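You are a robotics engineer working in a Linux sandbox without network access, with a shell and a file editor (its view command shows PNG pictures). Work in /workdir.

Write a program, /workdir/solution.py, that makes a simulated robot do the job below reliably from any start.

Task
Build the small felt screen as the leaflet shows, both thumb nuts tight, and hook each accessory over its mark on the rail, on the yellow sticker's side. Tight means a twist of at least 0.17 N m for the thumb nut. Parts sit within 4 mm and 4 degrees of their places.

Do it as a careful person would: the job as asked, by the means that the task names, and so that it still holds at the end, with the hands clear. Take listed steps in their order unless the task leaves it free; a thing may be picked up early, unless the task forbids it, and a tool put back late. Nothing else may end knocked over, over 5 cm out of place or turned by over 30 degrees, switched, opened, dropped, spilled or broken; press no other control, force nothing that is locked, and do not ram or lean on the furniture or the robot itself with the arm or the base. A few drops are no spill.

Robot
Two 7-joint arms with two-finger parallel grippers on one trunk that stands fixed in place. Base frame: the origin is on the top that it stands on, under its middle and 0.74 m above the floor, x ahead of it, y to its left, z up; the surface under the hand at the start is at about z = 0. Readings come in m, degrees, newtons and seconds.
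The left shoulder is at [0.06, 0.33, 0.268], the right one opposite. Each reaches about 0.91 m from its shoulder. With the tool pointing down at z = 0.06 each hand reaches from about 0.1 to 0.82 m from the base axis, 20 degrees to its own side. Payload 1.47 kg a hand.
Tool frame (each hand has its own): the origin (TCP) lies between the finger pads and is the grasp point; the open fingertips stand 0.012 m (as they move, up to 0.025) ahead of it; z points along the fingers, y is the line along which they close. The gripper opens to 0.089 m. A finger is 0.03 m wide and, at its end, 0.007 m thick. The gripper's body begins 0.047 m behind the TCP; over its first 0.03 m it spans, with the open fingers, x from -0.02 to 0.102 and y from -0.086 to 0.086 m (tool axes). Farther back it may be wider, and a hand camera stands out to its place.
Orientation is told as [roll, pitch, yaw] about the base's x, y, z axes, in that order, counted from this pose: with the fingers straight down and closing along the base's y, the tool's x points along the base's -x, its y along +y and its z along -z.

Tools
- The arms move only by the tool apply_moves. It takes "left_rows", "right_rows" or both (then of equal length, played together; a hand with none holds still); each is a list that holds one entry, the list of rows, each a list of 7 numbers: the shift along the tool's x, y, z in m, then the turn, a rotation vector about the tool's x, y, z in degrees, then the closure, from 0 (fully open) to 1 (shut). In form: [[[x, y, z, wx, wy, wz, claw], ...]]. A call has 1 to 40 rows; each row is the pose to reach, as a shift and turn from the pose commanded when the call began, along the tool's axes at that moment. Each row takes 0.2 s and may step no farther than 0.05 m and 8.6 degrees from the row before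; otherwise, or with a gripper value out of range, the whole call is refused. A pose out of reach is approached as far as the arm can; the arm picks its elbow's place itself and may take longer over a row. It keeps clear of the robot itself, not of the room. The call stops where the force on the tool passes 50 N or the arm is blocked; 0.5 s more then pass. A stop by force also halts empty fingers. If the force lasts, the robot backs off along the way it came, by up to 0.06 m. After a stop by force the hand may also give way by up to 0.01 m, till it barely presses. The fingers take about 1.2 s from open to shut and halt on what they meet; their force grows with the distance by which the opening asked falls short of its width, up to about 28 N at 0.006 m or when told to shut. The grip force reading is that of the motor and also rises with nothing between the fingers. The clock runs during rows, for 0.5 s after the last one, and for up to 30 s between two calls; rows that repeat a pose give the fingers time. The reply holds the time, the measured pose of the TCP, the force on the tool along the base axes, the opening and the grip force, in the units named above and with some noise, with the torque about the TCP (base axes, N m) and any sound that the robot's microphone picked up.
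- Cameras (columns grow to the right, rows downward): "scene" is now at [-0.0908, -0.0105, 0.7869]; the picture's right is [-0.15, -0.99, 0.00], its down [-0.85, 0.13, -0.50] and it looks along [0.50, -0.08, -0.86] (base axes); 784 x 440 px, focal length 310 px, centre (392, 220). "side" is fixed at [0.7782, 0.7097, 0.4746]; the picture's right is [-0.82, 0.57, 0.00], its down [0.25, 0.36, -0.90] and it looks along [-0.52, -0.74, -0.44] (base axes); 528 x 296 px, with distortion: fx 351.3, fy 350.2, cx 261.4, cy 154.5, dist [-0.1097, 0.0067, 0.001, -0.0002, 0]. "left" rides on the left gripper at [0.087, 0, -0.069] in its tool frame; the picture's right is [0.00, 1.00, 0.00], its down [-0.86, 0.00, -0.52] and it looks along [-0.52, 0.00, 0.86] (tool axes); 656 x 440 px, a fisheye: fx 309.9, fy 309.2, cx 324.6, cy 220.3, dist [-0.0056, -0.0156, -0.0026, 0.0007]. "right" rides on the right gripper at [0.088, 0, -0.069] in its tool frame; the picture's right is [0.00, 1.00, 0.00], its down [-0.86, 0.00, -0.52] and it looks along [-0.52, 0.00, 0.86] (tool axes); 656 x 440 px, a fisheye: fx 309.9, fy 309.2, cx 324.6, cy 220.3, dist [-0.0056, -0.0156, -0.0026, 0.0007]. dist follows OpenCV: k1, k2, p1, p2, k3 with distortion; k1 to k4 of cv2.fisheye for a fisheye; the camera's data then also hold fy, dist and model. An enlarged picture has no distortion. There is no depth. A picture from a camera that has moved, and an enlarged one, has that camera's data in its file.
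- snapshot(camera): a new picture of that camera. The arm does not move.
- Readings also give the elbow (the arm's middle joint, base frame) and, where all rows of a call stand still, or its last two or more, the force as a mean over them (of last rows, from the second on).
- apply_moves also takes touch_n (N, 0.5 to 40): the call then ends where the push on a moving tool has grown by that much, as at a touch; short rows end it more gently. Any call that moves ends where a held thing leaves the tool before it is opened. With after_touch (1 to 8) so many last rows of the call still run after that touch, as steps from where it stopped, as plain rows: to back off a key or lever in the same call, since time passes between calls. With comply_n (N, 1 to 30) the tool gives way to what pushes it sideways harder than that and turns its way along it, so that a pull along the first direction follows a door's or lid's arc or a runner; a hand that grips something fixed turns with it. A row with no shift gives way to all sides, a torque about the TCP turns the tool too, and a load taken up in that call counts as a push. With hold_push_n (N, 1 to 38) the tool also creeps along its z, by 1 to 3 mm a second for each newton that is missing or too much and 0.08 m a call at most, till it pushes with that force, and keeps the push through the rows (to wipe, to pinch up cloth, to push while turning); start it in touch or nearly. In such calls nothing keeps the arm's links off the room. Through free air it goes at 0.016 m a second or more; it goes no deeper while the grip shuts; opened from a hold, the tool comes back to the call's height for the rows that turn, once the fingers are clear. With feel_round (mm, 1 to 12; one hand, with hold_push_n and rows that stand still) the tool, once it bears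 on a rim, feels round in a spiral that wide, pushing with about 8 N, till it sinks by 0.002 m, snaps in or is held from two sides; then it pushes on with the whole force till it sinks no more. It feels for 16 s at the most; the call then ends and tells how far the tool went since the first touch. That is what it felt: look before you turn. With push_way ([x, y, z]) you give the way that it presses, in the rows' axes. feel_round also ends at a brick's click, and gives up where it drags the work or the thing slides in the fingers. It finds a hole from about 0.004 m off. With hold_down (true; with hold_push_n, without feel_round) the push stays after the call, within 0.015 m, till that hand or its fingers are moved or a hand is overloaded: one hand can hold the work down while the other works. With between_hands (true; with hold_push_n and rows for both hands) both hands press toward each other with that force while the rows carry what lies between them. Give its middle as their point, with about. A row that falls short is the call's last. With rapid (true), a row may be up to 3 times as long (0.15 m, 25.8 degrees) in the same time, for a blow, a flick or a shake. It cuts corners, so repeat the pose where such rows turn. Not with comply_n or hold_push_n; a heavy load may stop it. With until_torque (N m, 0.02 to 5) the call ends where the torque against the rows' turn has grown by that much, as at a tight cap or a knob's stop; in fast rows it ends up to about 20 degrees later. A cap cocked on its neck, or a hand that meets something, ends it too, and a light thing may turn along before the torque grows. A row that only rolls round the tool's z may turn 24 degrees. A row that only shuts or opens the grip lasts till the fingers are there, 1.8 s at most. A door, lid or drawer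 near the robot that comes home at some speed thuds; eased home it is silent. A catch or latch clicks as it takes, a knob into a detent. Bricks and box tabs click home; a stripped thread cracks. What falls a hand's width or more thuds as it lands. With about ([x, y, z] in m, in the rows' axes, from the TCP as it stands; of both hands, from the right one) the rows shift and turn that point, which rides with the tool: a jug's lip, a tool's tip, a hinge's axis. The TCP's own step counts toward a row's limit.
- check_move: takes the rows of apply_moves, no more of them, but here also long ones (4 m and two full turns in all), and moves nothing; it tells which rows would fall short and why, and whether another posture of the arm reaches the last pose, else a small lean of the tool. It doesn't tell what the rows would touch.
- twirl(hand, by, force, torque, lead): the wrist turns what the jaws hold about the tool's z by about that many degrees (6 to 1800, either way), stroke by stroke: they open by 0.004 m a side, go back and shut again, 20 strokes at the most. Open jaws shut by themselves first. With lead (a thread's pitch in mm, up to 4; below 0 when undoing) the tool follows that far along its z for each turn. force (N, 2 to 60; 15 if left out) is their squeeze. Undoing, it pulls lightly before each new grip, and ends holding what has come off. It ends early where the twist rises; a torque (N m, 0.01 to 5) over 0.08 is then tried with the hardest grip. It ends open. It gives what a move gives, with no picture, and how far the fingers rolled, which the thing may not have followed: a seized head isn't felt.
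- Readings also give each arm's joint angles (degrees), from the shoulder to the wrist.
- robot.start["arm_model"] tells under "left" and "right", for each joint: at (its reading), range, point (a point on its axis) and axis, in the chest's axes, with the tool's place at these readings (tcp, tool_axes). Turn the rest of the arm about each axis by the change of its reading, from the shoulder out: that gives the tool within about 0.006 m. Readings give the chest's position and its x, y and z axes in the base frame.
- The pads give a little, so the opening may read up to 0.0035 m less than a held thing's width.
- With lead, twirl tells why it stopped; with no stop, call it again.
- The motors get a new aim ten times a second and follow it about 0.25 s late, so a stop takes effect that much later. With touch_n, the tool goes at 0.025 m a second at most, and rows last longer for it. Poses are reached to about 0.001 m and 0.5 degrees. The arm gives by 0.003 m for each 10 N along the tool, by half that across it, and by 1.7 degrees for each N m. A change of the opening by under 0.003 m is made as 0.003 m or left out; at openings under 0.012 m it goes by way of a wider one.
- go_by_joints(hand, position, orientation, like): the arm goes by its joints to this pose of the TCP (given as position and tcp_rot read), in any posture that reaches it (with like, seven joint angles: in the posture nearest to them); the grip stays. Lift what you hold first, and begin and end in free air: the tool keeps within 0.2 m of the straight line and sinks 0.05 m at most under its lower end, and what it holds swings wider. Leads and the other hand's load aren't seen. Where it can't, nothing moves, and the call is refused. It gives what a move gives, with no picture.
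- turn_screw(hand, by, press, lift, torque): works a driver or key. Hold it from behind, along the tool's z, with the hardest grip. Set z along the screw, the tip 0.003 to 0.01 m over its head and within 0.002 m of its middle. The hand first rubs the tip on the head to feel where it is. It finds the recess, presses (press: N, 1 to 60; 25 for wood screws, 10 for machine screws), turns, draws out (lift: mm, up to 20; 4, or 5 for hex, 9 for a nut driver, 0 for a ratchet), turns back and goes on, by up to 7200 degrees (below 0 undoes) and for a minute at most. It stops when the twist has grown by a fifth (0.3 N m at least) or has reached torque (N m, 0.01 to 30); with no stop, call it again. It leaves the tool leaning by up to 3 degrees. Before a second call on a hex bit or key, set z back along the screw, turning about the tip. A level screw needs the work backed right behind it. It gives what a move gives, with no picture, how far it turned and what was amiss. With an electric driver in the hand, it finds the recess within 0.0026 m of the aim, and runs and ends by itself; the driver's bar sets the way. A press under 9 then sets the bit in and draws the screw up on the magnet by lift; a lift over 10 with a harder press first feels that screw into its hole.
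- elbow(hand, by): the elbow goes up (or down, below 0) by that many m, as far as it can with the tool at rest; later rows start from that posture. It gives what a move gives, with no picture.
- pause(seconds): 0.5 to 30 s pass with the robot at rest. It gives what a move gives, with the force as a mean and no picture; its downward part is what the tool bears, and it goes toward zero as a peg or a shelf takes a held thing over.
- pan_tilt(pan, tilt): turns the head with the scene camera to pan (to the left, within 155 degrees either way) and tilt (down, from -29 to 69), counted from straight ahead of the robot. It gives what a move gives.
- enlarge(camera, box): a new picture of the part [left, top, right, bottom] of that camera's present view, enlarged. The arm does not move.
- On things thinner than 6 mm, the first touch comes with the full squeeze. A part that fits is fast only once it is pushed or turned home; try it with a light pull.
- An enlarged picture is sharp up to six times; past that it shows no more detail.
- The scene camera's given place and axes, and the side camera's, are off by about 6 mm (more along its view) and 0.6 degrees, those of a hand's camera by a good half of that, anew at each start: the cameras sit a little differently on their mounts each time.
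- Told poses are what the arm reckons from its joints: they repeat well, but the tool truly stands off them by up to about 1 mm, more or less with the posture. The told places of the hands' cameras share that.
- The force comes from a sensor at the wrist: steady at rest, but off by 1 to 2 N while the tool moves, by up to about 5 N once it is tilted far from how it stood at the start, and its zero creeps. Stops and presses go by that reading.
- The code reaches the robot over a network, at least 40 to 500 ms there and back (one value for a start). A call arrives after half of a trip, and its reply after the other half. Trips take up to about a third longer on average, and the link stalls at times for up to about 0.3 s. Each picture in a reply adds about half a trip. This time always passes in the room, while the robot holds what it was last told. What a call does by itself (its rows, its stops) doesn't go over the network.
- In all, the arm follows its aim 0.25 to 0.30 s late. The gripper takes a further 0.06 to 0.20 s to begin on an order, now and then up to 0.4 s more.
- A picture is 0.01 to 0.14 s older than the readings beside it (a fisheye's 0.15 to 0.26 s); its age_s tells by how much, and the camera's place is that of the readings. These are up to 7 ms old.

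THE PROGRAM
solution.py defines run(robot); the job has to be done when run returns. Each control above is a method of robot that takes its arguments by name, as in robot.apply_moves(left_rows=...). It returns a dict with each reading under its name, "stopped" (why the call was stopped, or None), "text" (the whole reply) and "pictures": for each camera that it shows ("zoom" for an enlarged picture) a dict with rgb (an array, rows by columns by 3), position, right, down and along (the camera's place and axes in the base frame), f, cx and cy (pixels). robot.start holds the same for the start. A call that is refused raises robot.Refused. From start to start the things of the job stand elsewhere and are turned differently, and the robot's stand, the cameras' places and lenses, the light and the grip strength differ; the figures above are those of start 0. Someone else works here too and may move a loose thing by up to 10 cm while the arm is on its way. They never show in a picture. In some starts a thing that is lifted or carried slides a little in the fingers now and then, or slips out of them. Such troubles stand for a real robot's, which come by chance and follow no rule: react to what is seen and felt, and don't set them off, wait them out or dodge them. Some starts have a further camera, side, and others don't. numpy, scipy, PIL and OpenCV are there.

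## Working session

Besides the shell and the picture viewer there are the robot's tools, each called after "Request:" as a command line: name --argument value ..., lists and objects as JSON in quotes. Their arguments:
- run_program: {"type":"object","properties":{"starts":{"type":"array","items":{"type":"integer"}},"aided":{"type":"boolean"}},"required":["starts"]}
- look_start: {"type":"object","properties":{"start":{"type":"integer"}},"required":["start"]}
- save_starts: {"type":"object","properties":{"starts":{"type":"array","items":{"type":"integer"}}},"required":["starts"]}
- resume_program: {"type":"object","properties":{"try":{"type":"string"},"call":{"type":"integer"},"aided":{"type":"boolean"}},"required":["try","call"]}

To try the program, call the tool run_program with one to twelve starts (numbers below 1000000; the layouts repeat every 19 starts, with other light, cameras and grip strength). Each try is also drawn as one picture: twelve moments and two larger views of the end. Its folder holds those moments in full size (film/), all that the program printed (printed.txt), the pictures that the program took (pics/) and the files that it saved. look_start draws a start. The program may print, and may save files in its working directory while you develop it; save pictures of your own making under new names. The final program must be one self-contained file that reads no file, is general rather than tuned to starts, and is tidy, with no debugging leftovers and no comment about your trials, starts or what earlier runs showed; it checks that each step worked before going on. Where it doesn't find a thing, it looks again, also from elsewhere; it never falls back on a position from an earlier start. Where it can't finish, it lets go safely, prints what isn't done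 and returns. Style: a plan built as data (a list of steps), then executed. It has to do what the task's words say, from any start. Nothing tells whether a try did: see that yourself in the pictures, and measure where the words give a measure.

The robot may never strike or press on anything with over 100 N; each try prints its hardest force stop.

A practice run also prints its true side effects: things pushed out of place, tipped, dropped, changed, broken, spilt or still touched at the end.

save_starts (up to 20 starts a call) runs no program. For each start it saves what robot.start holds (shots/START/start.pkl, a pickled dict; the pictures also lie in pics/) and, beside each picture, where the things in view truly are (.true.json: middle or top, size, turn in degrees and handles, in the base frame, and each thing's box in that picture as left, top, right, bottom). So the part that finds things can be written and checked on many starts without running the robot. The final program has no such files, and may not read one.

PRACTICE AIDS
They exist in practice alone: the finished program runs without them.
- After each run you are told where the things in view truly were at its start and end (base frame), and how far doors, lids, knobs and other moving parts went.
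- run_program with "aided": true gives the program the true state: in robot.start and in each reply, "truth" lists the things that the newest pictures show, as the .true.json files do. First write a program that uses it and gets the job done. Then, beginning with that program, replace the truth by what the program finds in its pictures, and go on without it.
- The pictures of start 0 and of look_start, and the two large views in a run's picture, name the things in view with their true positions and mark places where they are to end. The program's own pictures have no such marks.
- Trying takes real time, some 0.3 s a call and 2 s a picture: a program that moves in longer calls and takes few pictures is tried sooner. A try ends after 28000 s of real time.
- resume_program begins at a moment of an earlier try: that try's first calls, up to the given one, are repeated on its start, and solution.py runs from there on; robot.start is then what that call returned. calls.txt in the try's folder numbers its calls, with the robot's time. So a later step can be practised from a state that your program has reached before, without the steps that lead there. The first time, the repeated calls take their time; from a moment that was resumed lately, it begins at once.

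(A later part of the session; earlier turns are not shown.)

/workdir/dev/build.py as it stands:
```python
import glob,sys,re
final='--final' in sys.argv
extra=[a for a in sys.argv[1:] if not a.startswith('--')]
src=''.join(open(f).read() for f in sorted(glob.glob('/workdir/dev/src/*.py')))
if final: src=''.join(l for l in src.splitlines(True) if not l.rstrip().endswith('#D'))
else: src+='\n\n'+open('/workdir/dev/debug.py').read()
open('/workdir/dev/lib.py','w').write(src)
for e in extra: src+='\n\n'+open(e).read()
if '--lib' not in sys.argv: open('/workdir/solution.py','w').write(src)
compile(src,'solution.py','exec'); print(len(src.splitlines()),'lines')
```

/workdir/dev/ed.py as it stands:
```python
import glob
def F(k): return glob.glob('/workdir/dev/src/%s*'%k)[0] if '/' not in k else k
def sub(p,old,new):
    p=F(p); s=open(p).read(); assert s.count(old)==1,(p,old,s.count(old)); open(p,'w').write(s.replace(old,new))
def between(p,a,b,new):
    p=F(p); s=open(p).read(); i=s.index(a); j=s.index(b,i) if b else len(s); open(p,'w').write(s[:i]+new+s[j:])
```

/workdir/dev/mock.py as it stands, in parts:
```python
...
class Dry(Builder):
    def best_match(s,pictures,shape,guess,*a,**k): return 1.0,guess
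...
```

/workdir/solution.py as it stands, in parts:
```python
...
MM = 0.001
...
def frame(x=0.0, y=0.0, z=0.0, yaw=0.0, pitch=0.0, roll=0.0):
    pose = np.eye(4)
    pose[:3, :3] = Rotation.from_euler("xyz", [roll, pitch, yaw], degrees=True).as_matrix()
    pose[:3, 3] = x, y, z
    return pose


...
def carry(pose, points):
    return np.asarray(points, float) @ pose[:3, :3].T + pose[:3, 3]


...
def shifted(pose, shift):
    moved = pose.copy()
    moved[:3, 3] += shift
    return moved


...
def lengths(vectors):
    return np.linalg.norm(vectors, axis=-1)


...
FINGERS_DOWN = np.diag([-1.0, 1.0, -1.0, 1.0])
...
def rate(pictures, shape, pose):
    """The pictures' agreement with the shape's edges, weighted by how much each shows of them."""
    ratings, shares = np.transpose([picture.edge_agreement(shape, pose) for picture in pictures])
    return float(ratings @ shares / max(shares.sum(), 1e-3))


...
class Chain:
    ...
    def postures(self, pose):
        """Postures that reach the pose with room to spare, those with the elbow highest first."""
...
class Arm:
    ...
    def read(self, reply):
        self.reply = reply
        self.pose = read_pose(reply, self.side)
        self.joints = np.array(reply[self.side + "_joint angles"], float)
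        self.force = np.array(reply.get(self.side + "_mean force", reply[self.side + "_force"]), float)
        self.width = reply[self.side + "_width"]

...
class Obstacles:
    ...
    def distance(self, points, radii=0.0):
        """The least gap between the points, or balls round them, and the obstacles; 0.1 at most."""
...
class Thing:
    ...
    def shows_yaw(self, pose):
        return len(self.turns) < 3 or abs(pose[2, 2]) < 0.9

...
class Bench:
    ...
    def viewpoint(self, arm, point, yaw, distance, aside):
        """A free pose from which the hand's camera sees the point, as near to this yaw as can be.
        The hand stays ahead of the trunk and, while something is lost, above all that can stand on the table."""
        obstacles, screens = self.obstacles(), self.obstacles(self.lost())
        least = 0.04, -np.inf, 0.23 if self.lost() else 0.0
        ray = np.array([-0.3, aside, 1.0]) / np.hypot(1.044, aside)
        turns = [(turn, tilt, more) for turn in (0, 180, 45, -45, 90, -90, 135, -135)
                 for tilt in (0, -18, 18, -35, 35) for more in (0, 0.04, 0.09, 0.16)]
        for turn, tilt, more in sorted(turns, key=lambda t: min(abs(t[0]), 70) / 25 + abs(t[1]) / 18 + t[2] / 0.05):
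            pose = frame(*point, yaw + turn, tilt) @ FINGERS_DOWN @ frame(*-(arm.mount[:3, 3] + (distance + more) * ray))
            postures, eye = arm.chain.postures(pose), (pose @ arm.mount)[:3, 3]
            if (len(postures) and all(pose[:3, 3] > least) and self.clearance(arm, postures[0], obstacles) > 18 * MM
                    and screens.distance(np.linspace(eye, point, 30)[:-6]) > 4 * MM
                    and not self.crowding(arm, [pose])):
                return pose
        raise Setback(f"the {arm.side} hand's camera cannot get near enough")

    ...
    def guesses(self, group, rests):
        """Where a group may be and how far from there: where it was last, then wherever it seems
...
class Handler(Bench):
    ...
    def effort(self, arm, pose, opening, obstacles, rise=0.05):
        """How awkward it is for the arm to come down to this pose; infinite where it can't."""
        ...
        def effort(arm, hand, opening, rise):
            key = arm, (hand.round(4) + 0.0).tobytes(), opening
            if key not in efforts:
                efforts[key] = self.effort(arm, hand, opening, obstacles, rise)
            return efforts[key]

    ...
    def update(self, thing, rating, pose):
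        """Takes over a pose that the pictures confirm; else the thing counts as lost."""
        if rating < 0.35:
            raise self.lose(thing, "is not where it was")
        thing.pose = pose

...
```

```bash
cd /workdir && awk 'length>120{print NR": "$0}' solution.py; sed -n 125,770p solution.py
```

```text
740:     return max(poses, key=lambda pose: rate(pictures, shape, pose) - 20 * lengths(carry(pose - guesses[0], pivot[:3, 3])))
1040:             yield replace(self, pose=self.pose @ frame(aside * MM, 0, -back * MM), cost=self.cost + (back + abs(aside)) / 7)
1101:                 own.distance(opened + pose[2, :3] * height) > 1 * MM for pose in poses for height in (0, 0.01, 0.02, 0.04))
1291:             posture = min(arm.chain.postures(shifted(pose, 0.06 * way)), key=lambda p: lengths(p - joints), default=joints)
1356:             pose = frame(*point, yaw + turn, tilt) @ FINGERS_DOWN @ frame(*-(arm.mount[:3, 3] + (distance + more) * ray))
1679:         self.update(thing, *self.best_match(pictures, thing.shape, thing.pose, 20 * MM, 12 * thing.shows_yaw(thing.pose)))
2120:         return any(self.effort(arm, spot @ grip.pose, grip.opening, obstacles) < 2 for grip in grips for arm in self.arms)

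    def add_edges(self, points, tangents, labels=0):
        """Points with the same label belong to one edge."""
        labels = np.broadcast_to(labels, len(points)) + self.labels.max(initial=0) + 1
        self.points = np.vstack([self.points, points])
        self.tangents = np.vstack([self.tangents, np.broadcast_to(tangents, np.shape(points))])
        self.labels = np.r_[self.labels, labels]

    def line(self, start, end):
        start, end = np.array(start, float), np.array(end, float)
        length = np.linalg.norm(end - start)
        count = int(np.clip(length / 3, 3, 36))
        share = np.linspace(0, 1, 2 * count + 1)[1::2, None] * 0.9 + 0.05
        self.add_edges((start + share * (end - start)) * MM, (end - start) / length, np.arange(count) // 18)

    def rectangle(self, xs, ys, z):
        for x in xs:
            self.line((x, ys[0], z), (x, ys[1], z))
        for y in ys:
            self.line((xs[0], y, z), (xs[1], y, z))

    def circle(self, x, y, z, radius, count=24):
        angle = np.linspace(0, 2 * np.pi, count, endpoint=False)
        ring = np.c_[np.cos(angle), np.sin(angle), 0 * angle]
        self.add_edges((ring * radius + (x, y, z)) * MM, np.cross([0, 0, 1], ring), np.arange(count) * 4 // count)

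    def box(self, xs, ys, zs, edges="top bottom sides", inset=0.15):
        """A solid; its edges are drawn in a little because they are rounded."""
        self.boxes = np.vstack([self.boxes, [np.array([xs, ys, zs]).T * MM]])
        xs, ys, zs = ((low + inset, high - inset) for low, high in (xs, ys, zs))
        if "top" in edges:
            self.rectangle(xs, ys, zs[1])
        if "bottom" in edges:
            self.rectangle(xs, ys, zs[0])
        if "sides" in edges:
            for x, y in itertools.product(xs, ys):
                self.line((x, y, zs[0]), (x, y, zs[1]))

    def drum(self, radius, low, high):
        self.drums.append((0.0, 0.0, low * MM, high * MM, radius * MM))

    def paint(self, colour, xs, ys, zs):
        self.spots += [(colour, np.array(spot) * MM) for spot in itertools.product(xs, ys, zs)]

    def spots_at(self, pose):
        """The colours and places of the spots; marks show only while the top is up."""
        return self.marks + self.spots if tilt(pose) < 40 else self.spots

    def include(self, other, pose):
        """Adds another shape; one with solids may be turned by quarter turns only."""
        self.add_edges(carry(pose, other.points), other.tangents @ pose[:3, :3].T, other.labels)
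        self.spots += [(colour, carry(pose, spot)) for colour, spot in other.spots]
        self.boxes = np.vstack([self.boxes, np.sort(carry(pose, other.boxes), axis=1)])
        self.drums += [(*carry(pose, (x, y, low)), carry(pose, (x, y, high))[2], radius)
                       for x, y, low, high, radius in other.drums]
        self.members += other.members

    def with_edges(self, keep):
        """The same shape with only some of its edge points."""
        part = copy.copy(self)
        part.points, part.tangents, part.labels = self.points[keep], self.tangents[keep], self.labels[keep]
        return part

    def above(self, height):
        return self.with_edges(self.points[:, 2] > height)

    def solids(self):
        """All solids as boxes."""
        drums = [[(x - r, y - r, low), (x + r, y + r, high)] for x, y, low, high, r in self.drums]
        return np.array([*self.boxes, *drums]).reshape(-1, 2, 3)

    def corners(self):
        return np.array([c for box in self.solids() for c in itertools.product(*box.T)])

    def middle(self):
        return (self.corners().min(0) + self.corners().max(0)) / 2

    def skin(self):
        """Points all over the solids' faces."""
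        grids = []
        for low, high in self.solids():
            ticks = [np.linspace(a, b, int((b - a) / (11 * MM)) + 2) for a, b in zip(low, high)]
            grid = np.array(list(itertools.product(*ticks)))
            grids.append(grid[((grid == low) | (grid == high)).any(1)])
        return np.vstack(grids)

    def hides(self, points, eye, grow=-0.45 * MM):
        """Which of the points this shape covers from the eye; all in the shape's axes."""
        ray = eye - points
        ray[np.abs(ray) < 1e-9] = 1e-9
        hidden = np.zeros(len(points), bool)
        for low, high in self.boxes:
            a, b = (low - grow - points) / ray, (high + grow - points) / ray
            enter, leave = np.minimum(a, b).max(1), np.maximum(a, b).min(1)
            hidden |= (enter < leave) & (leave > 0) & (enter < 1)
        for x, y, low, high, radius in self.drums:
            a, b = (low - grow - points[:, 2]) / ray[:, 2], (high + grow - points[:, 2]) / ray[:, 2]
            enter, leave = np.maximum(np.minimum(a, b), 0), np.minimum(np.maximum(a, b), 1)
            start, way = points[:, :2] - (x, y), ray[:, :2]
            nearest = np.clip(-(start * way).sum(1) / (way ** 2).sum(1), enter, leave)
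            hidden |= (enter < leave) & (lengths(start + nearest[:, None] * way) < radius + grow)
        return hidden

    def edges_from(self, eye):
        """Points, tangents and labels of the edges that show from the eye."""
        points, tangents, labels = [self.points], [self.tangents], [self.labels]
        for x, y, low, high, radius in self.drums:
            distance = np.hypot(eye[0] - x, eye[1] - y)
            for side in (-1, 1) if distance > 3 * radius else ():
                angle = np.arctan2(eye[1] - y, eye[0] - x) + side * np.arccos(radius / distance)
                heights = np.linspace(low, high, 10)[1:-1]
                points.append([(x + radius * np.cos(angle), y + radius * np.sin(angle), z) for z in heights])
                tangents.append([(0, 0, 1)] * len(heights))
                labels.append([labels[-1][-1] + 1] * len(heights))
        points, tangents, labels = np.vstack(points), np.vstack(tangents), np.concatenate(labels)
        shown = ~self.hides(points, eye)
        return points[shown], tangents[shown], labels[shown]


def span(middle, size):
    return middle - size / 2, middle + size / 2


def foot_shape():
    shape = Shape("dark")
    shape.box(span(0, 350), span(0, 105), (2, 10), "top bottom", 0.25)
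    for x in (-150, 150):
        for side in (-1, 1):
            shape.box(span(x + side * 15.25, 4), span(12.5, 28.5), (10, 32), "")
            shape.box(span(x, 34.5), span(12.5 + side * 12.25, 4), (10, 32), "")
        shape.rectangle(span(x, 27.4), span(12.5, 21.1), 31.7)
        shape.rectangle(span(x, 33.9), span(12.5, 27.8), 31.7)
        shape.rectangle(span(x, 34.5), span(12.5, 28.5), 10.1)
    shape.rectangle((-30, 30), (-47.6, -33.3), 10.4)
    shape.paint("yellow", (0, -22, 22), (-40.5,), (10,))
    shape.paint("dark", (-165, 165, -110, 110, -50, 50), (44, -40), (10,))
    return shape


def post_shape():
    shape = Shape()
    for side in (-1, 1):
        shape.box(span(0, 26), span(side * 7.6, 4.8), (0, 155), inset=0.1)
    shape.box(span(0, 14), span(0, 10.4), (0, 155), "")
    for x, z in itertools.product((-6.9, 6.9), (0.1, 154.9)):
        shape.line((x, -5, z), (x, 5, z))
    shape.drum(3, 155, 177)
    shape.circle(0, 0, 177.9, 2.0, 10)
    shape.paint("edged", (0,), (0,), (150, 20, 85, 52, 118))
    shape.paint("plain", (-9, 9), (-7, 7), (150,))
    return shape


def panel_shape(colour, thickness=9):
    shape = Shape(colour if colour in HUES else None)
    shape.box(span(0, 284), span(0, thickness), (0, 66), inset=0.1)
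    shape.paint(colour, (0, -132, 132, -90, 90, -45, 45), (0,), (63, 35))
    return shape


def rail_shape():
    shape = Shape()
    shape.box(span(0, 330), span(0, 20), (0, 14), inset=0.25)
    for x, z in itertools.product((-150, 150), (0, 14)):
        shape.circle(x, 0, z, 4.25, 12)
    for x in (-96, -32, 32, 96):
        shape.rectangle(span(x, 16), span(0, 9), 14.1)
    shape.marks = [("dark" if x % 64 else "light", np.array([x, 0, 14]) * MM) for x in (32, 64, 0, -96, 96, -32)]
    shape.paint("edged", (160, -160, 0, 80, -80), (0,), (7,))
    shape.paint("light", (-125, -64, 125), (0,), (14,))
    return shape


def nut_shape():
    shape = Shape("dark")
    shape.drum(7.8, 0, 11)
    shape.drum(12.3, 11, 21.7)
    shape.circle(0, 0, 0.1, 7.8, 20)
    shape.circle(0, 0, 11.2, 12.2, 28)
    shape.circle(0, 0, 21.5, 12.2, 28)
    shape.paint("dark", (0, -6, 6), (0, -6, 6), (21,))
    return shape


def accessory_shape(colour, width, height, depth, rim):
    """The origin lies under the middle of the hook's gap, and y points to the hook's lip."""
    shape, xs, front = Shape(colour), span(0, width - 2 if rim else width), -13.9 - depth
    shape.box(xs, (-13.5, 13.5), (height - 3, height), "top", 0.2)
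    shape.box(xs, (-13.5, -10.5), (0, height - 3), "sides", 0.2)
    shape.box(xs, (10.5, 13.5), (height - 17, height - 3), "bottom sides", 0.2)
    for x in xs:
        shape.line((x * 0.99, -10, height - 2.8), (x * 0.99, 10, height - 2.8))
    if rim:
        shape.box(span(0, width), (front, -13.5), (0, rim), "top bottom")
        shape.rectangle(span(0, width - 4.6), (front + 2.3, -15.8), rim - 0.2)
        for x in span(0, width - 0.8):
            shape.line((x, front + 0.4, 0), (x, front + 0.4, rim))
    else:
        shape.box(span(0, width - 2), (front + 5.5, -13.5), (0, 5.5), "top bottom", 0.2)
        shape.box(xs, (front, front + 5.5), (0, 24.3), inset=0.2)
    across = (4 - width / 2, width / 2 - 4)
    shape.paint(colour, (0,), (0,), (height,))
    shape.paint(colour, across, (front + 4, -18), (rim or 6,))
    shape.paint(colour, across, (9, -9), (height,))
    shape.paint(colour, across, (front + 4, -15), (4,))
    return shape


def post_holder_shape():
    shape = Shape()
    shape.box(span(0, 60), span(0, 120), (0, 12), "top bottom")
    for y in (-35, 35):
        shape.rectangle(span(0, 39.7), span(y, 33.7), 27.85)
        for side in (-1, 1):
            shape.box(span(side * 17, 6), span(y, 34), (12, 28), "")
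            shape.box(span(0, 40), span(y + side * 14, 6), (12, 28), "")
    shape.paint("wood", (0,), (0,), (12,))
    shape.paint("wood", (-25, 25), (-54, 54, 0), (12,))
    return shape


def panel_holder_shape():
    shape = Shape()
    shape.box(span(0, 140), span(0, 80), (0, 12), "bottom")
    for y in (-33, -15, 15, 33):
        shape.box(span(0, 140), span(y, 8), (12, 28), "")
    return shape


def leaflet_shape():
    """The leaning sheet with its printed frames, on the steps of a solid wedge; y runs to its back."""
    shape, sheet = Shape(), Shape()
    sheet.rectangle((10, 192), (18, 75), 0)
    sheet.rectangle((-197, 0, 197), (10, 275), 0)
    sheet.rectangle((-197, 197), (98, 187), 0)
    for colour, x in (("green", 120), ("red", 52), ("yellow", 86), ("purple", 155)):
        sheet.paint(colour, (x,), (42,), (0,))
    sheet.paint("dark", (22, 180), (28,), (0,))
    sheet.paint("light", (-180, -20), (30, 80), (0,))
    shape.include(sheet, frame(0, -97.5 * MM, 0, roll=62))
    for low in range(0, 265, 22):
        shape.box(span(0, 420), (-96.5 + (low + 22) * 0.53, 96.5), (low, low + 22), "")
    return shape


def fingertip_reach(opening):
    """How far the fingertips stand ahead of the TCP."""
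    return np.sqrt(0.055 ** 2 - (opening / 2 - 0.009) ** 2) - 0.0298


@functools.lru_cache(None)
def gripper_shape(opening, camera=True):
    """The gripper in the tool's axes."""
    shape, tip, inner = Shape(), fingertip_reach(opening) / MM, opening / 2 / MM
    for side in (-1, 1):
        for half, ys, zs in ((16, (0, 7), (tip - 42, tip)), (10, (7, 13), (tip - 42, tip - 10)),
                             (16, (4, 18), (tip - 70, tip - 40)), (8, (18, 50 - inner / 6), (-85, tip - 50))):
            shape.box((-half, half), sorted(side * (inner + y) for y in ys), zs, "")
    shape.box((-26, 32), (-52, 52), (-85, -47), "")
    shape.box((-37, 37), (-52, 52), (-160, -85), "")
    shape.box((-57, -37), (-20, 20), (-122, -81), "")
    if camera:
        shape.box((37, 80), (-6, 6), (-128, -88), "")
        shape.box((77, 113), (-13, 13), (-101, -65), "")
    return shape


# ---------------------------------------------------------------- pictures and model matching

HUES = {"red": (0, 16), "wood": (32, 14), "yellow": (47, 16), "green": (140, 30),
        "blue": (212, 18), "purple": (266, 22)}


def ramp(values, low, high):
    return np.clip((values - low) / (high - low), 0, 1)


def directions(ways):
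    """Which of eight directions each of the ways takes in a picture."""
    return np.rint(np.arctan2(ways[..., 1], ways[..., 0]) * 8 / np.pi).astype(int) % 8


class View:
    """A camera at a pose; covers() lists the (shape, pose) of all that may stand in its way."""

    def __init__(self, data, eye, covers=list):
        self.size = np.array(np.shape(data["rgb"])[1::-1])
        self.eye = eye
        self.covers = covers
        self.focal = np.array([data["f"], data.get("fy", data["f"])], float)
        self.centre = np.array([data["cx"], data["cy"]], float) - 0.5
        self.fisheye = np.array(data["dist"]) if data.get("model") == "fisheye" else None

    def project(self, points):
        local = (points - self.eye[:3, 3]) @ self.eye[:3, :3]
        if self.fisheye is None:
            return local[..., :2] / np.maximum(local[..., 2:], 1e-3) * self.focal + self.centre
        radius = lengths(local[..., :2]) + 1e-12
        angle = np.arctan2(radius, local[..., 2])
        bent = angle * np.polyval([*self.fisheye[::-1], 1], angle ** 2)
        return local[..., :2] * (bent / radius)[..., None] * self.focal + self.centre

    def inside(self, pixels, margin=0.0):
        return ((pixels > margin) & (pixels < self.size - 1 - margin)).all(-1)

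    def shows(self, points, own, margin=2.0):
        """Which points lie in the picture with nothing in front of them but their own shape."""
        shown = self.inside(self.project(points), margin)
        for shape, pose in self.covers():
            if shape not in own.members and shown.any():
                back = inverse(pose)
                shown[shown] = ~shape.hides(carry(back, points[shown]), carry(back, self.eye[:3, 3]), 0.8 * MM)
< truncated lines 322-395 >
...tions, how clearly an edge runs that way within slack pixels."""
        across, down = (cv2.Sobel(self.tones, cv2.CV_32F, *way) / 8 for way in ((1, 0), (0, 1)))
        noise = max(np.percentile(lengths(across), 40), 0.25)
        disc = cv2.getStructuringElement(cv2.MORPH_ELLIPSE, (2 * int(slack) + 1,) * 2)
        layers = []
        for angle, heeded in zip(np.arange(8) * np.pi / 8, self.heeded):
            change = lengths(down * np.cos(angle) - across * np.sin(angle))
            change -= 1.2 * lengths(across * np.cos(angle) + down * np.sin(angle))
            layer = cv2.dilate(np.sqrt(ramp(change * heeded, 1.5 * noise, 5 * noise + 4)), disc)
            layers.append(cv2.GaussianBlur(layer, (0, 0), 0.4 * slack + 0.3))
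        return np.array(layers)

    def match_edges(self, shape, pose, reach):
        """Looks for the shape's edges within reach of where the pose puts them.

        Gives for each edge point in view its place, how far the picture's edge lies off (m),
        how that distance changes as the point moves, how distinct the edge is (0 for none), and
        how many points share its edge.
        """
        points, tangents, labels = self.edges_in_view(shape, pose)
        pixels = self.project(points)
        heeded = self.look_up(self.heeded, pixels, directions(self.project(points + 1e-4 * tangents) - pixels)) > 0
        points, tangents, labels, pixels = points[heeded], tangents[heeded], labels[heeded], pixels[heeded]
        if not len(points):
            return points, np.zeros(0), points, np.zeros(0), labels
        slopes = np.stack([self.project(points + step) - pixels for step in np.eye(3) * 1e-5], -1) / 1e-5
        along = np.einsum("nij,nj->ni", slopes, tangents)
        along /= lengths(along)[:, None] + 1e-9
        normal = along[:, ::-1] * (1, -1)
        levers = np.einsum("ni,nij->nj", normal, slopes)
        scale = lengths(levers)
        width = max(reach * np.median(scale), 1.5)
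        steps = np.arange(-np.ceil(width) - 2, np.ceil(width) + 2.1, 0.5)
        line = pixels[:, None] + steps[:, None] * normal[:, None]
        profile = np.mean([self.sample(self.tones, line + k * along[:, None]) for k in (-3, -1.5, 0, 1.5, 3)], 0)
        change, steps = lengths(profile[:, 2:] - profile[:, :-2]), steps[1:-1]
        before, here, after = change[:, :-2], change[:, 1:-1], change[:, 2:]
        steps = steps[1:-1]
        peaks = (here >= before) & (here > after) & (np.abs(steps) <= width) & self.inside(line[:, 2:-2], 2)
        rating = peaks * np.sqrt(here) * np.exp(-0.7 * (steps / width) ** 2)
        best = np.arange(len(points)), rating.argmax(1)
        bend = np.minimum(before[best] - 2 * here[best] + after[best], -1e-6)
        offset = steps[best[1]] + 0.25 * np.clip((before[best] - after[best]) / bend, -2, 2)
        noise = max(np.percentile(change, 30), 0.25)
        distinct = ramp(here[best], 2 * noise, 6 * noise + 1.5) * peaks[best]
        return points, offset / scale, levers / scale[:, None], distinct, np.bincount(labels)[labels]

    def spill(self, shape, pose):
        """How much of the shape's own colour there is just outside its outline."""
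        if not shape.colour:
            return 0.0
        mask = np.zeros(self.size[::-1], np.uint8)
        for pixels in self.project(carry(pose, shape.corners())).reshape(-1, 8, 2):
            cv2.fillConvexPoly(mask, cv2.convexHull(np.clip(pixels, -9999, 9999).astype(np.int32)), 1)
        away = cv2.distanceTransform(1 - mask, cv2.DIST_L2, 3) * self.pixel_size(pose[:3, 3])
        ring = self.tint(shape.colour)[(away > 2.5 * MM) & (away < 8 * MM)]
        return ring.mean() if len(ring) else 0.0

    def edge_agreement(self, shape, pose):
        """How well the picture's edges confirm the shape at this pose, from 0 to 1, and the share
        of the shape's edges that is in view."""
        slack = max(0.5 * MM, 0.8 * self.pixel_size(pose[:3, 3]))
        points, offset, _, distinct, _ = self.match_edges(shape, pose, 2.5 * slack)
        if len(points) < 8:
            return 0.0, 0.0
        return (np.mean(ramp(distinct, 0, 0.5) * (np.abs(offset) < slack)),
                len(points) / len(shape.edges_from(carry(inverse(pose), self.eye[:3, 3]))[0]))

    def colour_agreement(self, shape, pose):
        colours, spots = zip(*shape.spots_at(pose))
        spots = carry(pose, spots)
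        return np.mean([self.colour_at(colours[index], spots[index])
                        for index in np.flatnonzero(self.shows(spots, shape))] or [1.0])


def rate(pictures, shape, pose):
    """The pictures' agreement with the shape's edges, weighted by how much each shows of them."""
    ratings, shares = np.transpose([picture.edge_agreement(shape, pose) for picture in pictures])
    return float(ratings @ shares / max(shares.sum(), 1e-3))


def likeness(pictures, shape, pose):
    """How much the pictures look like the shape at the pose by edges and colours, from 0 to 1.
    Each may put it a little elsewhere, as the arm's readings are not exact."""
    ratings, shares = np.transpose([
        picture.edge_agreement(shape, fit([picture], shape, pose, (0.4, 0.4, 0.4, 0.1, 0.1, 0.2), 1 * MM))
        for picture in pictures])
    colours = [0.5 + 0.5 * picture.colour_agreement(shape, pose) for picture in pictures]
    return float(ratings * colours @ shares / max(shares.sum(), 0.15))


def search(picture, shape, guess, distance, angle):
    """The poses that look most like the shape, the best first, among those that lie as the guess
    does but have their middle shifted over the table by up to distance and are turned by up to angle."""
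    (colour, spot), *spots = shape.spots_at(guess)
    anchor = carry(guess, spot)
    step = np.clip(distance / 12, 1 * MM, 3.5 * MM)
    radius = lengths((carry(guess, shape.points) - anchor)[:, :2]).max()
    turns = np.linspace(-angle, angle, 2 * int(np.radians(angle) * radius / step / 1.3) + 1)
    turned = np.array([frame(yaw=turn) @ shifted(guess, -anchor) for turn in turns])
    anchors = (carry(guess, shape.middle) - carry_all(turned, shape.middle[None])[:, 0])[:, :2]
    ticks = [np.arange(row.min() - distance, row.max() + distance + step / 2, step) for row in anchors.T]
    places = np.stack(np.meshgrid(*ticks, anchor[2:]), -1).reshape(-1, 3)
    places = places[picture.colour_at(colour, places) > 0.3]
    if distance > 0.05:
        places = places[picture.shows(places, shape) & (places[:, 0] > 0.03)]

    def sift(batch):
        """The places and turns at which the spots have about the right colours, and how much they miss."""
        place, turn = np.nonzero(np.abs(places[batch, None, :2] - anchors).max(-1) < distance + step)
        place, misses = batch[place], np.zeros(len(place))
        for index, (colour, spot) in enumerate(spots):
            misses += 1 - picture.colour_at(colour, places[place] + carry_all(turned, spot[None])[turn, 0])
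            keep = misses < 1.2 + 0.3 * index
            place, turn, misses = place[keep], turn[keep], misses[keep]
        return place, turn, misses

    batches = np.array_split(np.arange(len(places)), len(places) * len(turns) // 50000 + 1)
    place, turn, misses = map(np.concatenate, zip(*map(sift, batches)))
    if not len(place):
        return
    keep = np.argsort(misses)[:200000]
    poses, misses = turned[turn[keep]], 0.5 * misses[keep] / len(spots)
    poses[:, :3, 3] += places[place[keep]]
    layers = picture.edge_layers(max(0.7 * step / picture.pixel_size(places.mean(0)), 1))
    for count in (16, 90):
        ratings = rate_edges(picture, layers, shape, poses, count) - misses
        keep = np.argsort(-ratings)[:6000]
        poses, misses, ratings = poses[keep], misses[keep], ratings[keep]
    yield from best_first(shape, poses, ratings, 3.5 * step)


def search_leaning(pictures, shape, near, distance):
    """As search, but in all the pictures at once, and among poses in any attitude on or just over
    the table. Random ones are sifted by colour, and the best are varied more and more finely."""
    chance, corners, centre = np.random.default_rng(0), shape.corners() - shape.middle, frame(*shape.middle)

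    def sift(count):
        poses = nudge(np.c_[near + chance.uniform(-distance, distance, (count, 3)),
                            Rotation.random(count, chance).as_rotvec()])
        poses[:, 2, 3] = chance.uniform(-0.015, 0.03, count).clip(0) - (poses[:, 2, :3] @ corners.T).min(1)
        poses, misses = poses @ inverse(centre), np.zeros(count)
        for index, ((colour, spot), picture) in enumerate(itertools.product(shape.spots, pictures)):
            misses += 1 - picture.colour_at(colour, carry_all(poses, spot[None])[:, 0])
            keep = misses < 0.8 + 0.2 * index
            poses, misses = poses[keep], misses[keep]
        return poses

    poses = np.vstack([sift(50000) for _ in range(30)])[:200000]
    levers = np.r_[1, 1, 1, lengths(corners[:, [(1, 2), (0, 2), (0, 1)]]).max(0)]
    for slack, count, kept in ((5, 16, 3000), (4, 30, 1500), (3, 40, 700), (2, 90, 300), (1.5, 90, 100)):
        layers = [picture.edge_layers(max(slack * MM / picture.pixel_size(near), 1)) for picture in pictures]
        for variants in (1, 8, 8):
            steps = chance.normal(0, 0.6 * slack * MM, (len(poses), variants, 6)) / levers
            steps[:, 0] = 0
            tries = np.repeat(poses @ centre, variants, 0) @ nudge(steps.reshape(-1, 6)) @ inverse(centre)
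            ratings = sum(rate_edges(*seen, shape, tries, count) for seen in zip(pictures, layers))
            best = ratings.reshape(-1, variants).argmax(1) + np.arange(0, len(tries), variants)
            best = best[np.argsort(-ratings[best])[:kept]]
            poses, ratings = tries[best], ratings[best]
    yield from best_first(shape, poses, ratings, 10 * MM)


def best_first(shape, poses, ratings, apart):
    """The poses by their ratings, without those that are close to a better one."""
    corners = carry_all(poses, shape.corners()[[0, -1]])
    while ratings.max(initial=0) > 0:
        yield poses[ratings.argmax()]
        ratings[lengths(corners - corners[ratings.argmax()]).max(1) < apart] = 0


def rate_edges(picture, layers, shape, poses, count):
    """How well the picture's edges go with the shape at each of many poses, judged by some points."""
    eyes = np.einsum("nji,nj->ni", poses[:, :3, :3], picture.eye[:3, 3] - poses[:, :3, 3])
    sides, ratings = np.rint(4 * eyes / lengths(eyes)[:, None]) @ (1, 10, 100), np.zeros(len(poses))
    for side in np.unique(sides):
        members = np.flatnonzero(sides == side)
        points, tangents, _ = shape.edges_from(eyes[members].mean(0))
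        if len(points):
            some = slice(None, None, len(points) // count + 1)
            pixels = picture.project(carry_all(poses[members], points[some]))
            way = picture.project(carry_all(poses[members], points[some] + 1e-4 * tangents[some])) - pixels
            ratings[members] = picture.look_up(layers, pixels, directions(way)).mean(1)
    return ratings


def edge_equations(picture, shape, pose, reach):
    """Edge points with weighted offsets and levers; points far off or faint count for little."""
    points, offset, levers, distinct, company = picture.match_edges(shape, pose, reach)
    spread = max(0.3 * reach, 0.15 * MM, 0.3 * picture.pixel_size(pose[:3, 3]))
    weight = np.sqrt(distinct / (1 + (offset / spread) ** 2) * 2 / np.maximum(company, 3)) / spread
    return points, offset * weight, levers * weight[:, None]


def moment_rows(points, levers, pose):
    """How the offsets change with a small shift and turn of a body, in the axes of its pose."""
    return np.c_[levers @ pose[:3, :3], np.cross(points - pose[:3, 3], levers) @ pose[:3, :3]]


def narrowing(reach):
    """Search widths from reach down to half a millimetre, each used twice."""
    count = max(2, int(np.log(reach / (0.5 * MM)) / np.log(1.6)) + 1)
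    return np.repeat(np.geomspace(reach, 0.5 * MM, count), 2)


def fit(pictures, shape, guess, doubt, reach, pivot=None):
    """The pose near the guess at which the shape's edges lie on those of the pictures.

    doubt tells how far the guess may be off, in mm along and degrees about the axes of the pivot,
    which are the base's axes at the shape's origin unless given.
    """
    pivot = frame(*guess[:3, 3]) if pivot is None else pivot
    inner = inverse(pivot) @ guess
    stiffness = np.diag(1 / np.r_[np.array(doubt[:3]) * MM, np.radians(doubt[3:])])
    moved = pivot
    for width in narrowing(reach):
        rows, wanted = [stiffness], [-stiffness @ as_vector(inverse(pivot) @ moved)]
        for picture in pictures:
            points, offset, levers = edge_equations(picture, shape, moved @ inner, width)
            rows.append(moment_rows(points, levers, moved))
            wanted.append(offset)
        moved = moved @ nudge(np.linalg.lstsq(np.vstack(rows), np.concatenate(wanted), rcond=None)[0])
    return moved @ inner


def best_fit(pictures, shape, guesses, doubt, reach, pivot):
    """The best of the fits from several guesses, favouring the first; the pivot is in the shape's axes."""
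    poses = [fit(pictures, shape, guess, doubt, reach, guess @ pivot) for guess in guesses]
    return max(poses, key=lambda pose: rate(pictures, shape, pose) - 20 * lengths(carry(pose - guesses[0], pivot[:3, 3])))


def fit_mount(pictures, shape, poses):
    """Finds how a hand's camera sits off its told place, from views of one thing on the table
    and the pose that each of them gives for it.

    Each view may also be shifted a little by itself, as the arm's readings are not exact.
    Gives the camera's correction and the thing's pose.
    """
    doubt = np.r_[[4 * MM] * 3, [0.006] * 3, 0.02, 0.02, 1e-5, 1e-5, 1e-5, 0.1, [0.35 * MM] * 3 * len(poses)]
    state = np.r_[np.zeros(12), np.ravel([(poses[0] - pose)[:3, 3] for pose in poses])]
    told, upright = [picture.eye for picture in pictures], frame(*poses[0][:2, 3])
    state[14::3] -= poses[0][2, 3]
    for width in narrowing(2.5 * MM):
        place = upright @ nudge(state[6:12])
        placed = place @ frame(yaw=heading(poses[0]))
        rows, wanted = [np.diag(1 / doubt)], [-state / doubt]
        for index, picture in enumerate(pictures):
            own = slice(12 + 3 * index, 15 + 3 * index)
            picture.eye = shifted(told[index] @ nudge(state[:6]), state[own])
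            points, offset, levers = edge_equations(picture, shape, placed, width)
            block = np.zeros((len(points), len(doubt)))
            block[:, :6] = -moment_rows(points, levers, picture.eye)
            block[:, 6:12] = moment_rows(points, levers, place)
            block[:, own] = -levers
            rows.append(block)
            wanted.append(offset)
        state += np.linalg.lstsq(np.vstack(rows) * doubt, np.concatenate(wanted), rcond=None)[0] * doubt
    return nudge(state[:6]), placed
```

```bash
cd /workdir/dev && python3 - <<'E'
from ed import *
sub('30','''    return max(poses, key=lambda pose: rate(pictures, shape, pose) - 20 * lengths(carry(pose - guesses[0], pivot[:3, 3])))
''','''    return max(poses, key=lambda pose: rate(pictures, shape, pose)
               - 20 * lengths(carry(pose - guesses[0], pivot[:3, 3])))
''')
sub('45','''            yield replace(self, pose=self.pose @ frame(aside * MM, 0, -back * MM), cost=self.cost + (back + abs(aside)) / 7)
''','''            yield replace(self, pose=self.pose @ frame(aside * MM, 0, -back * MM),
                          cost=self.cost + (back + abs(aside)) / 7)
''')
sub('45','''                own.distance(opened + pose[2, :3] * height) > 1 * MM for pose in poses for height in (0, 0.01, 0.02, 0.04))
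''','''                own.distance(opened + pose[2, :3] * height) > 1 * MM
                for pose in poses for height in (0, 0.01, 0.02, 0.04))
''')
sub('50','''            posture = min(arm.chain.postures(shifted(pose, 0.06 * way)), key=lambda p: lengths(p - joints), default=joints)
''','''            postures = arm.chain.postures(shifted(pose, 0.06 * way))
            posture = min(postures, key=lambda posture: lengths(posture - joints), default=joints)
''')
sub('50','''        turns = [(turn, tilt, more) for turn in (0, 180, 45, -45, 90, -90, 135, -135)
                 for tilt in (0, -18, 18, -35, 35) for more in (0, 0.04, 0.09, 0.16)]
        for turn, tilt, more in sorted(turns, key=lambda t: min(abs(t[0]), 70) / 25 + abs(t[1]) / 18 + t[2] / 0.05):
            pose = frame(*point, yaw + turn, tilt) @ FINGERS_DOWN @ frame(*-(arm.mount[:3, 3] + (distance + more) * ray))
''','''        ways = itertools.product((0, 180, 45, -45, 90, -90, 135, -135), (0, -18, 18, -35, 35), (0, 0.04, 0.09, 0.16))
        for turn, lean, more in sorted(ways, key=lambda w: min(abs(w[0]), 70) / 25 + abs(w[1]) / 18 + w[2] / 0.05):
            seen_at = arm.mount[:3, 3] + (distance + more) * ray
            pose = frame(*point, yaw + turn, lean) @ FINGERS_DOWN @ frame(*-seen_at)
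''')
sub('60','''        self.update(thing, *self.best_match(pictures, thing.shape, thing.pose, 20 * MM, 12 * thing.shows_yaw(thing.pose)))
''','''        turn = 12 * thing.shows_yaw(thing.pose)
        self.update(thing, *self.best_match(pictures, thing.shape, thing.pose, 20 * MM, turn))
''')
sub('70','''        return any(self.effort(arm, spot @ grip.pose, grip.opening, obstacles) < 2 for grip in grips for arm in self.arms)
''','''        return any(self.effort(arm, spot @ grip.pose, grip.opening, obstacles) < 2
                   for grip in grips for arm in self.arms)
''')
E
cd .. && python3 dev/build.py --final && awk 'length>120' solution.py | wc -l; grep -nE "log\(|dump\(|DEBUG|stash|#D|truth" solution.py | head; python3 - <<'E'
import ast,re,collections
s=open('/workdir/solution.py').read(); t=ast.parse(s)
defs=[n.name for n in ast.walk(t) if isinstance(n,(ast.FunctionDef,ast.ClassDef))]+[x.id for n in t.body if isinstance(n,ast.Assign) for tg in n.targets for x in ast.walk(tg) if isinstance(x,ast.Name)]
print([d for d in defs if len(re.findall(r'\b'+d+r'\b',s))<2])
# unused locals
for f in ast.walk(t):
    if isinstance(f,ast.FunctionDef):
        st={n.id for n in ast.walk(f) if isinstance(n,ast.Name) and isinstance(n.ctx,ast.Store)}|{a.arg for a in f.args.args}
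        ld={n.id for n in ast.walk(f) if isinstance(n,ast.Name) and isinstance(n.ctx,ast.Load)}
        u=st-ld-{'_','self'}
        if u: print(f.name,u)
E
cd dev && timeout 500 python3 mock.py 0 5 12 | tail -5 | cut -c1-200
```

```text
2283 lines
0
713:    count = max(2, int(np.log(reach / (0.5 * MM)) / np.log(1.6)) + 1)
['__str__']
 0 ok   5s 70 
 5 ok   6s ['post holder'] 
12 ok  20s 500 
```

```bash
cd /workdir && cp solution.py dev/final_v7.py && rm -rf dev/src_v7 && cp -r dev/src dev/src_v7
```

```text
(no output)
```

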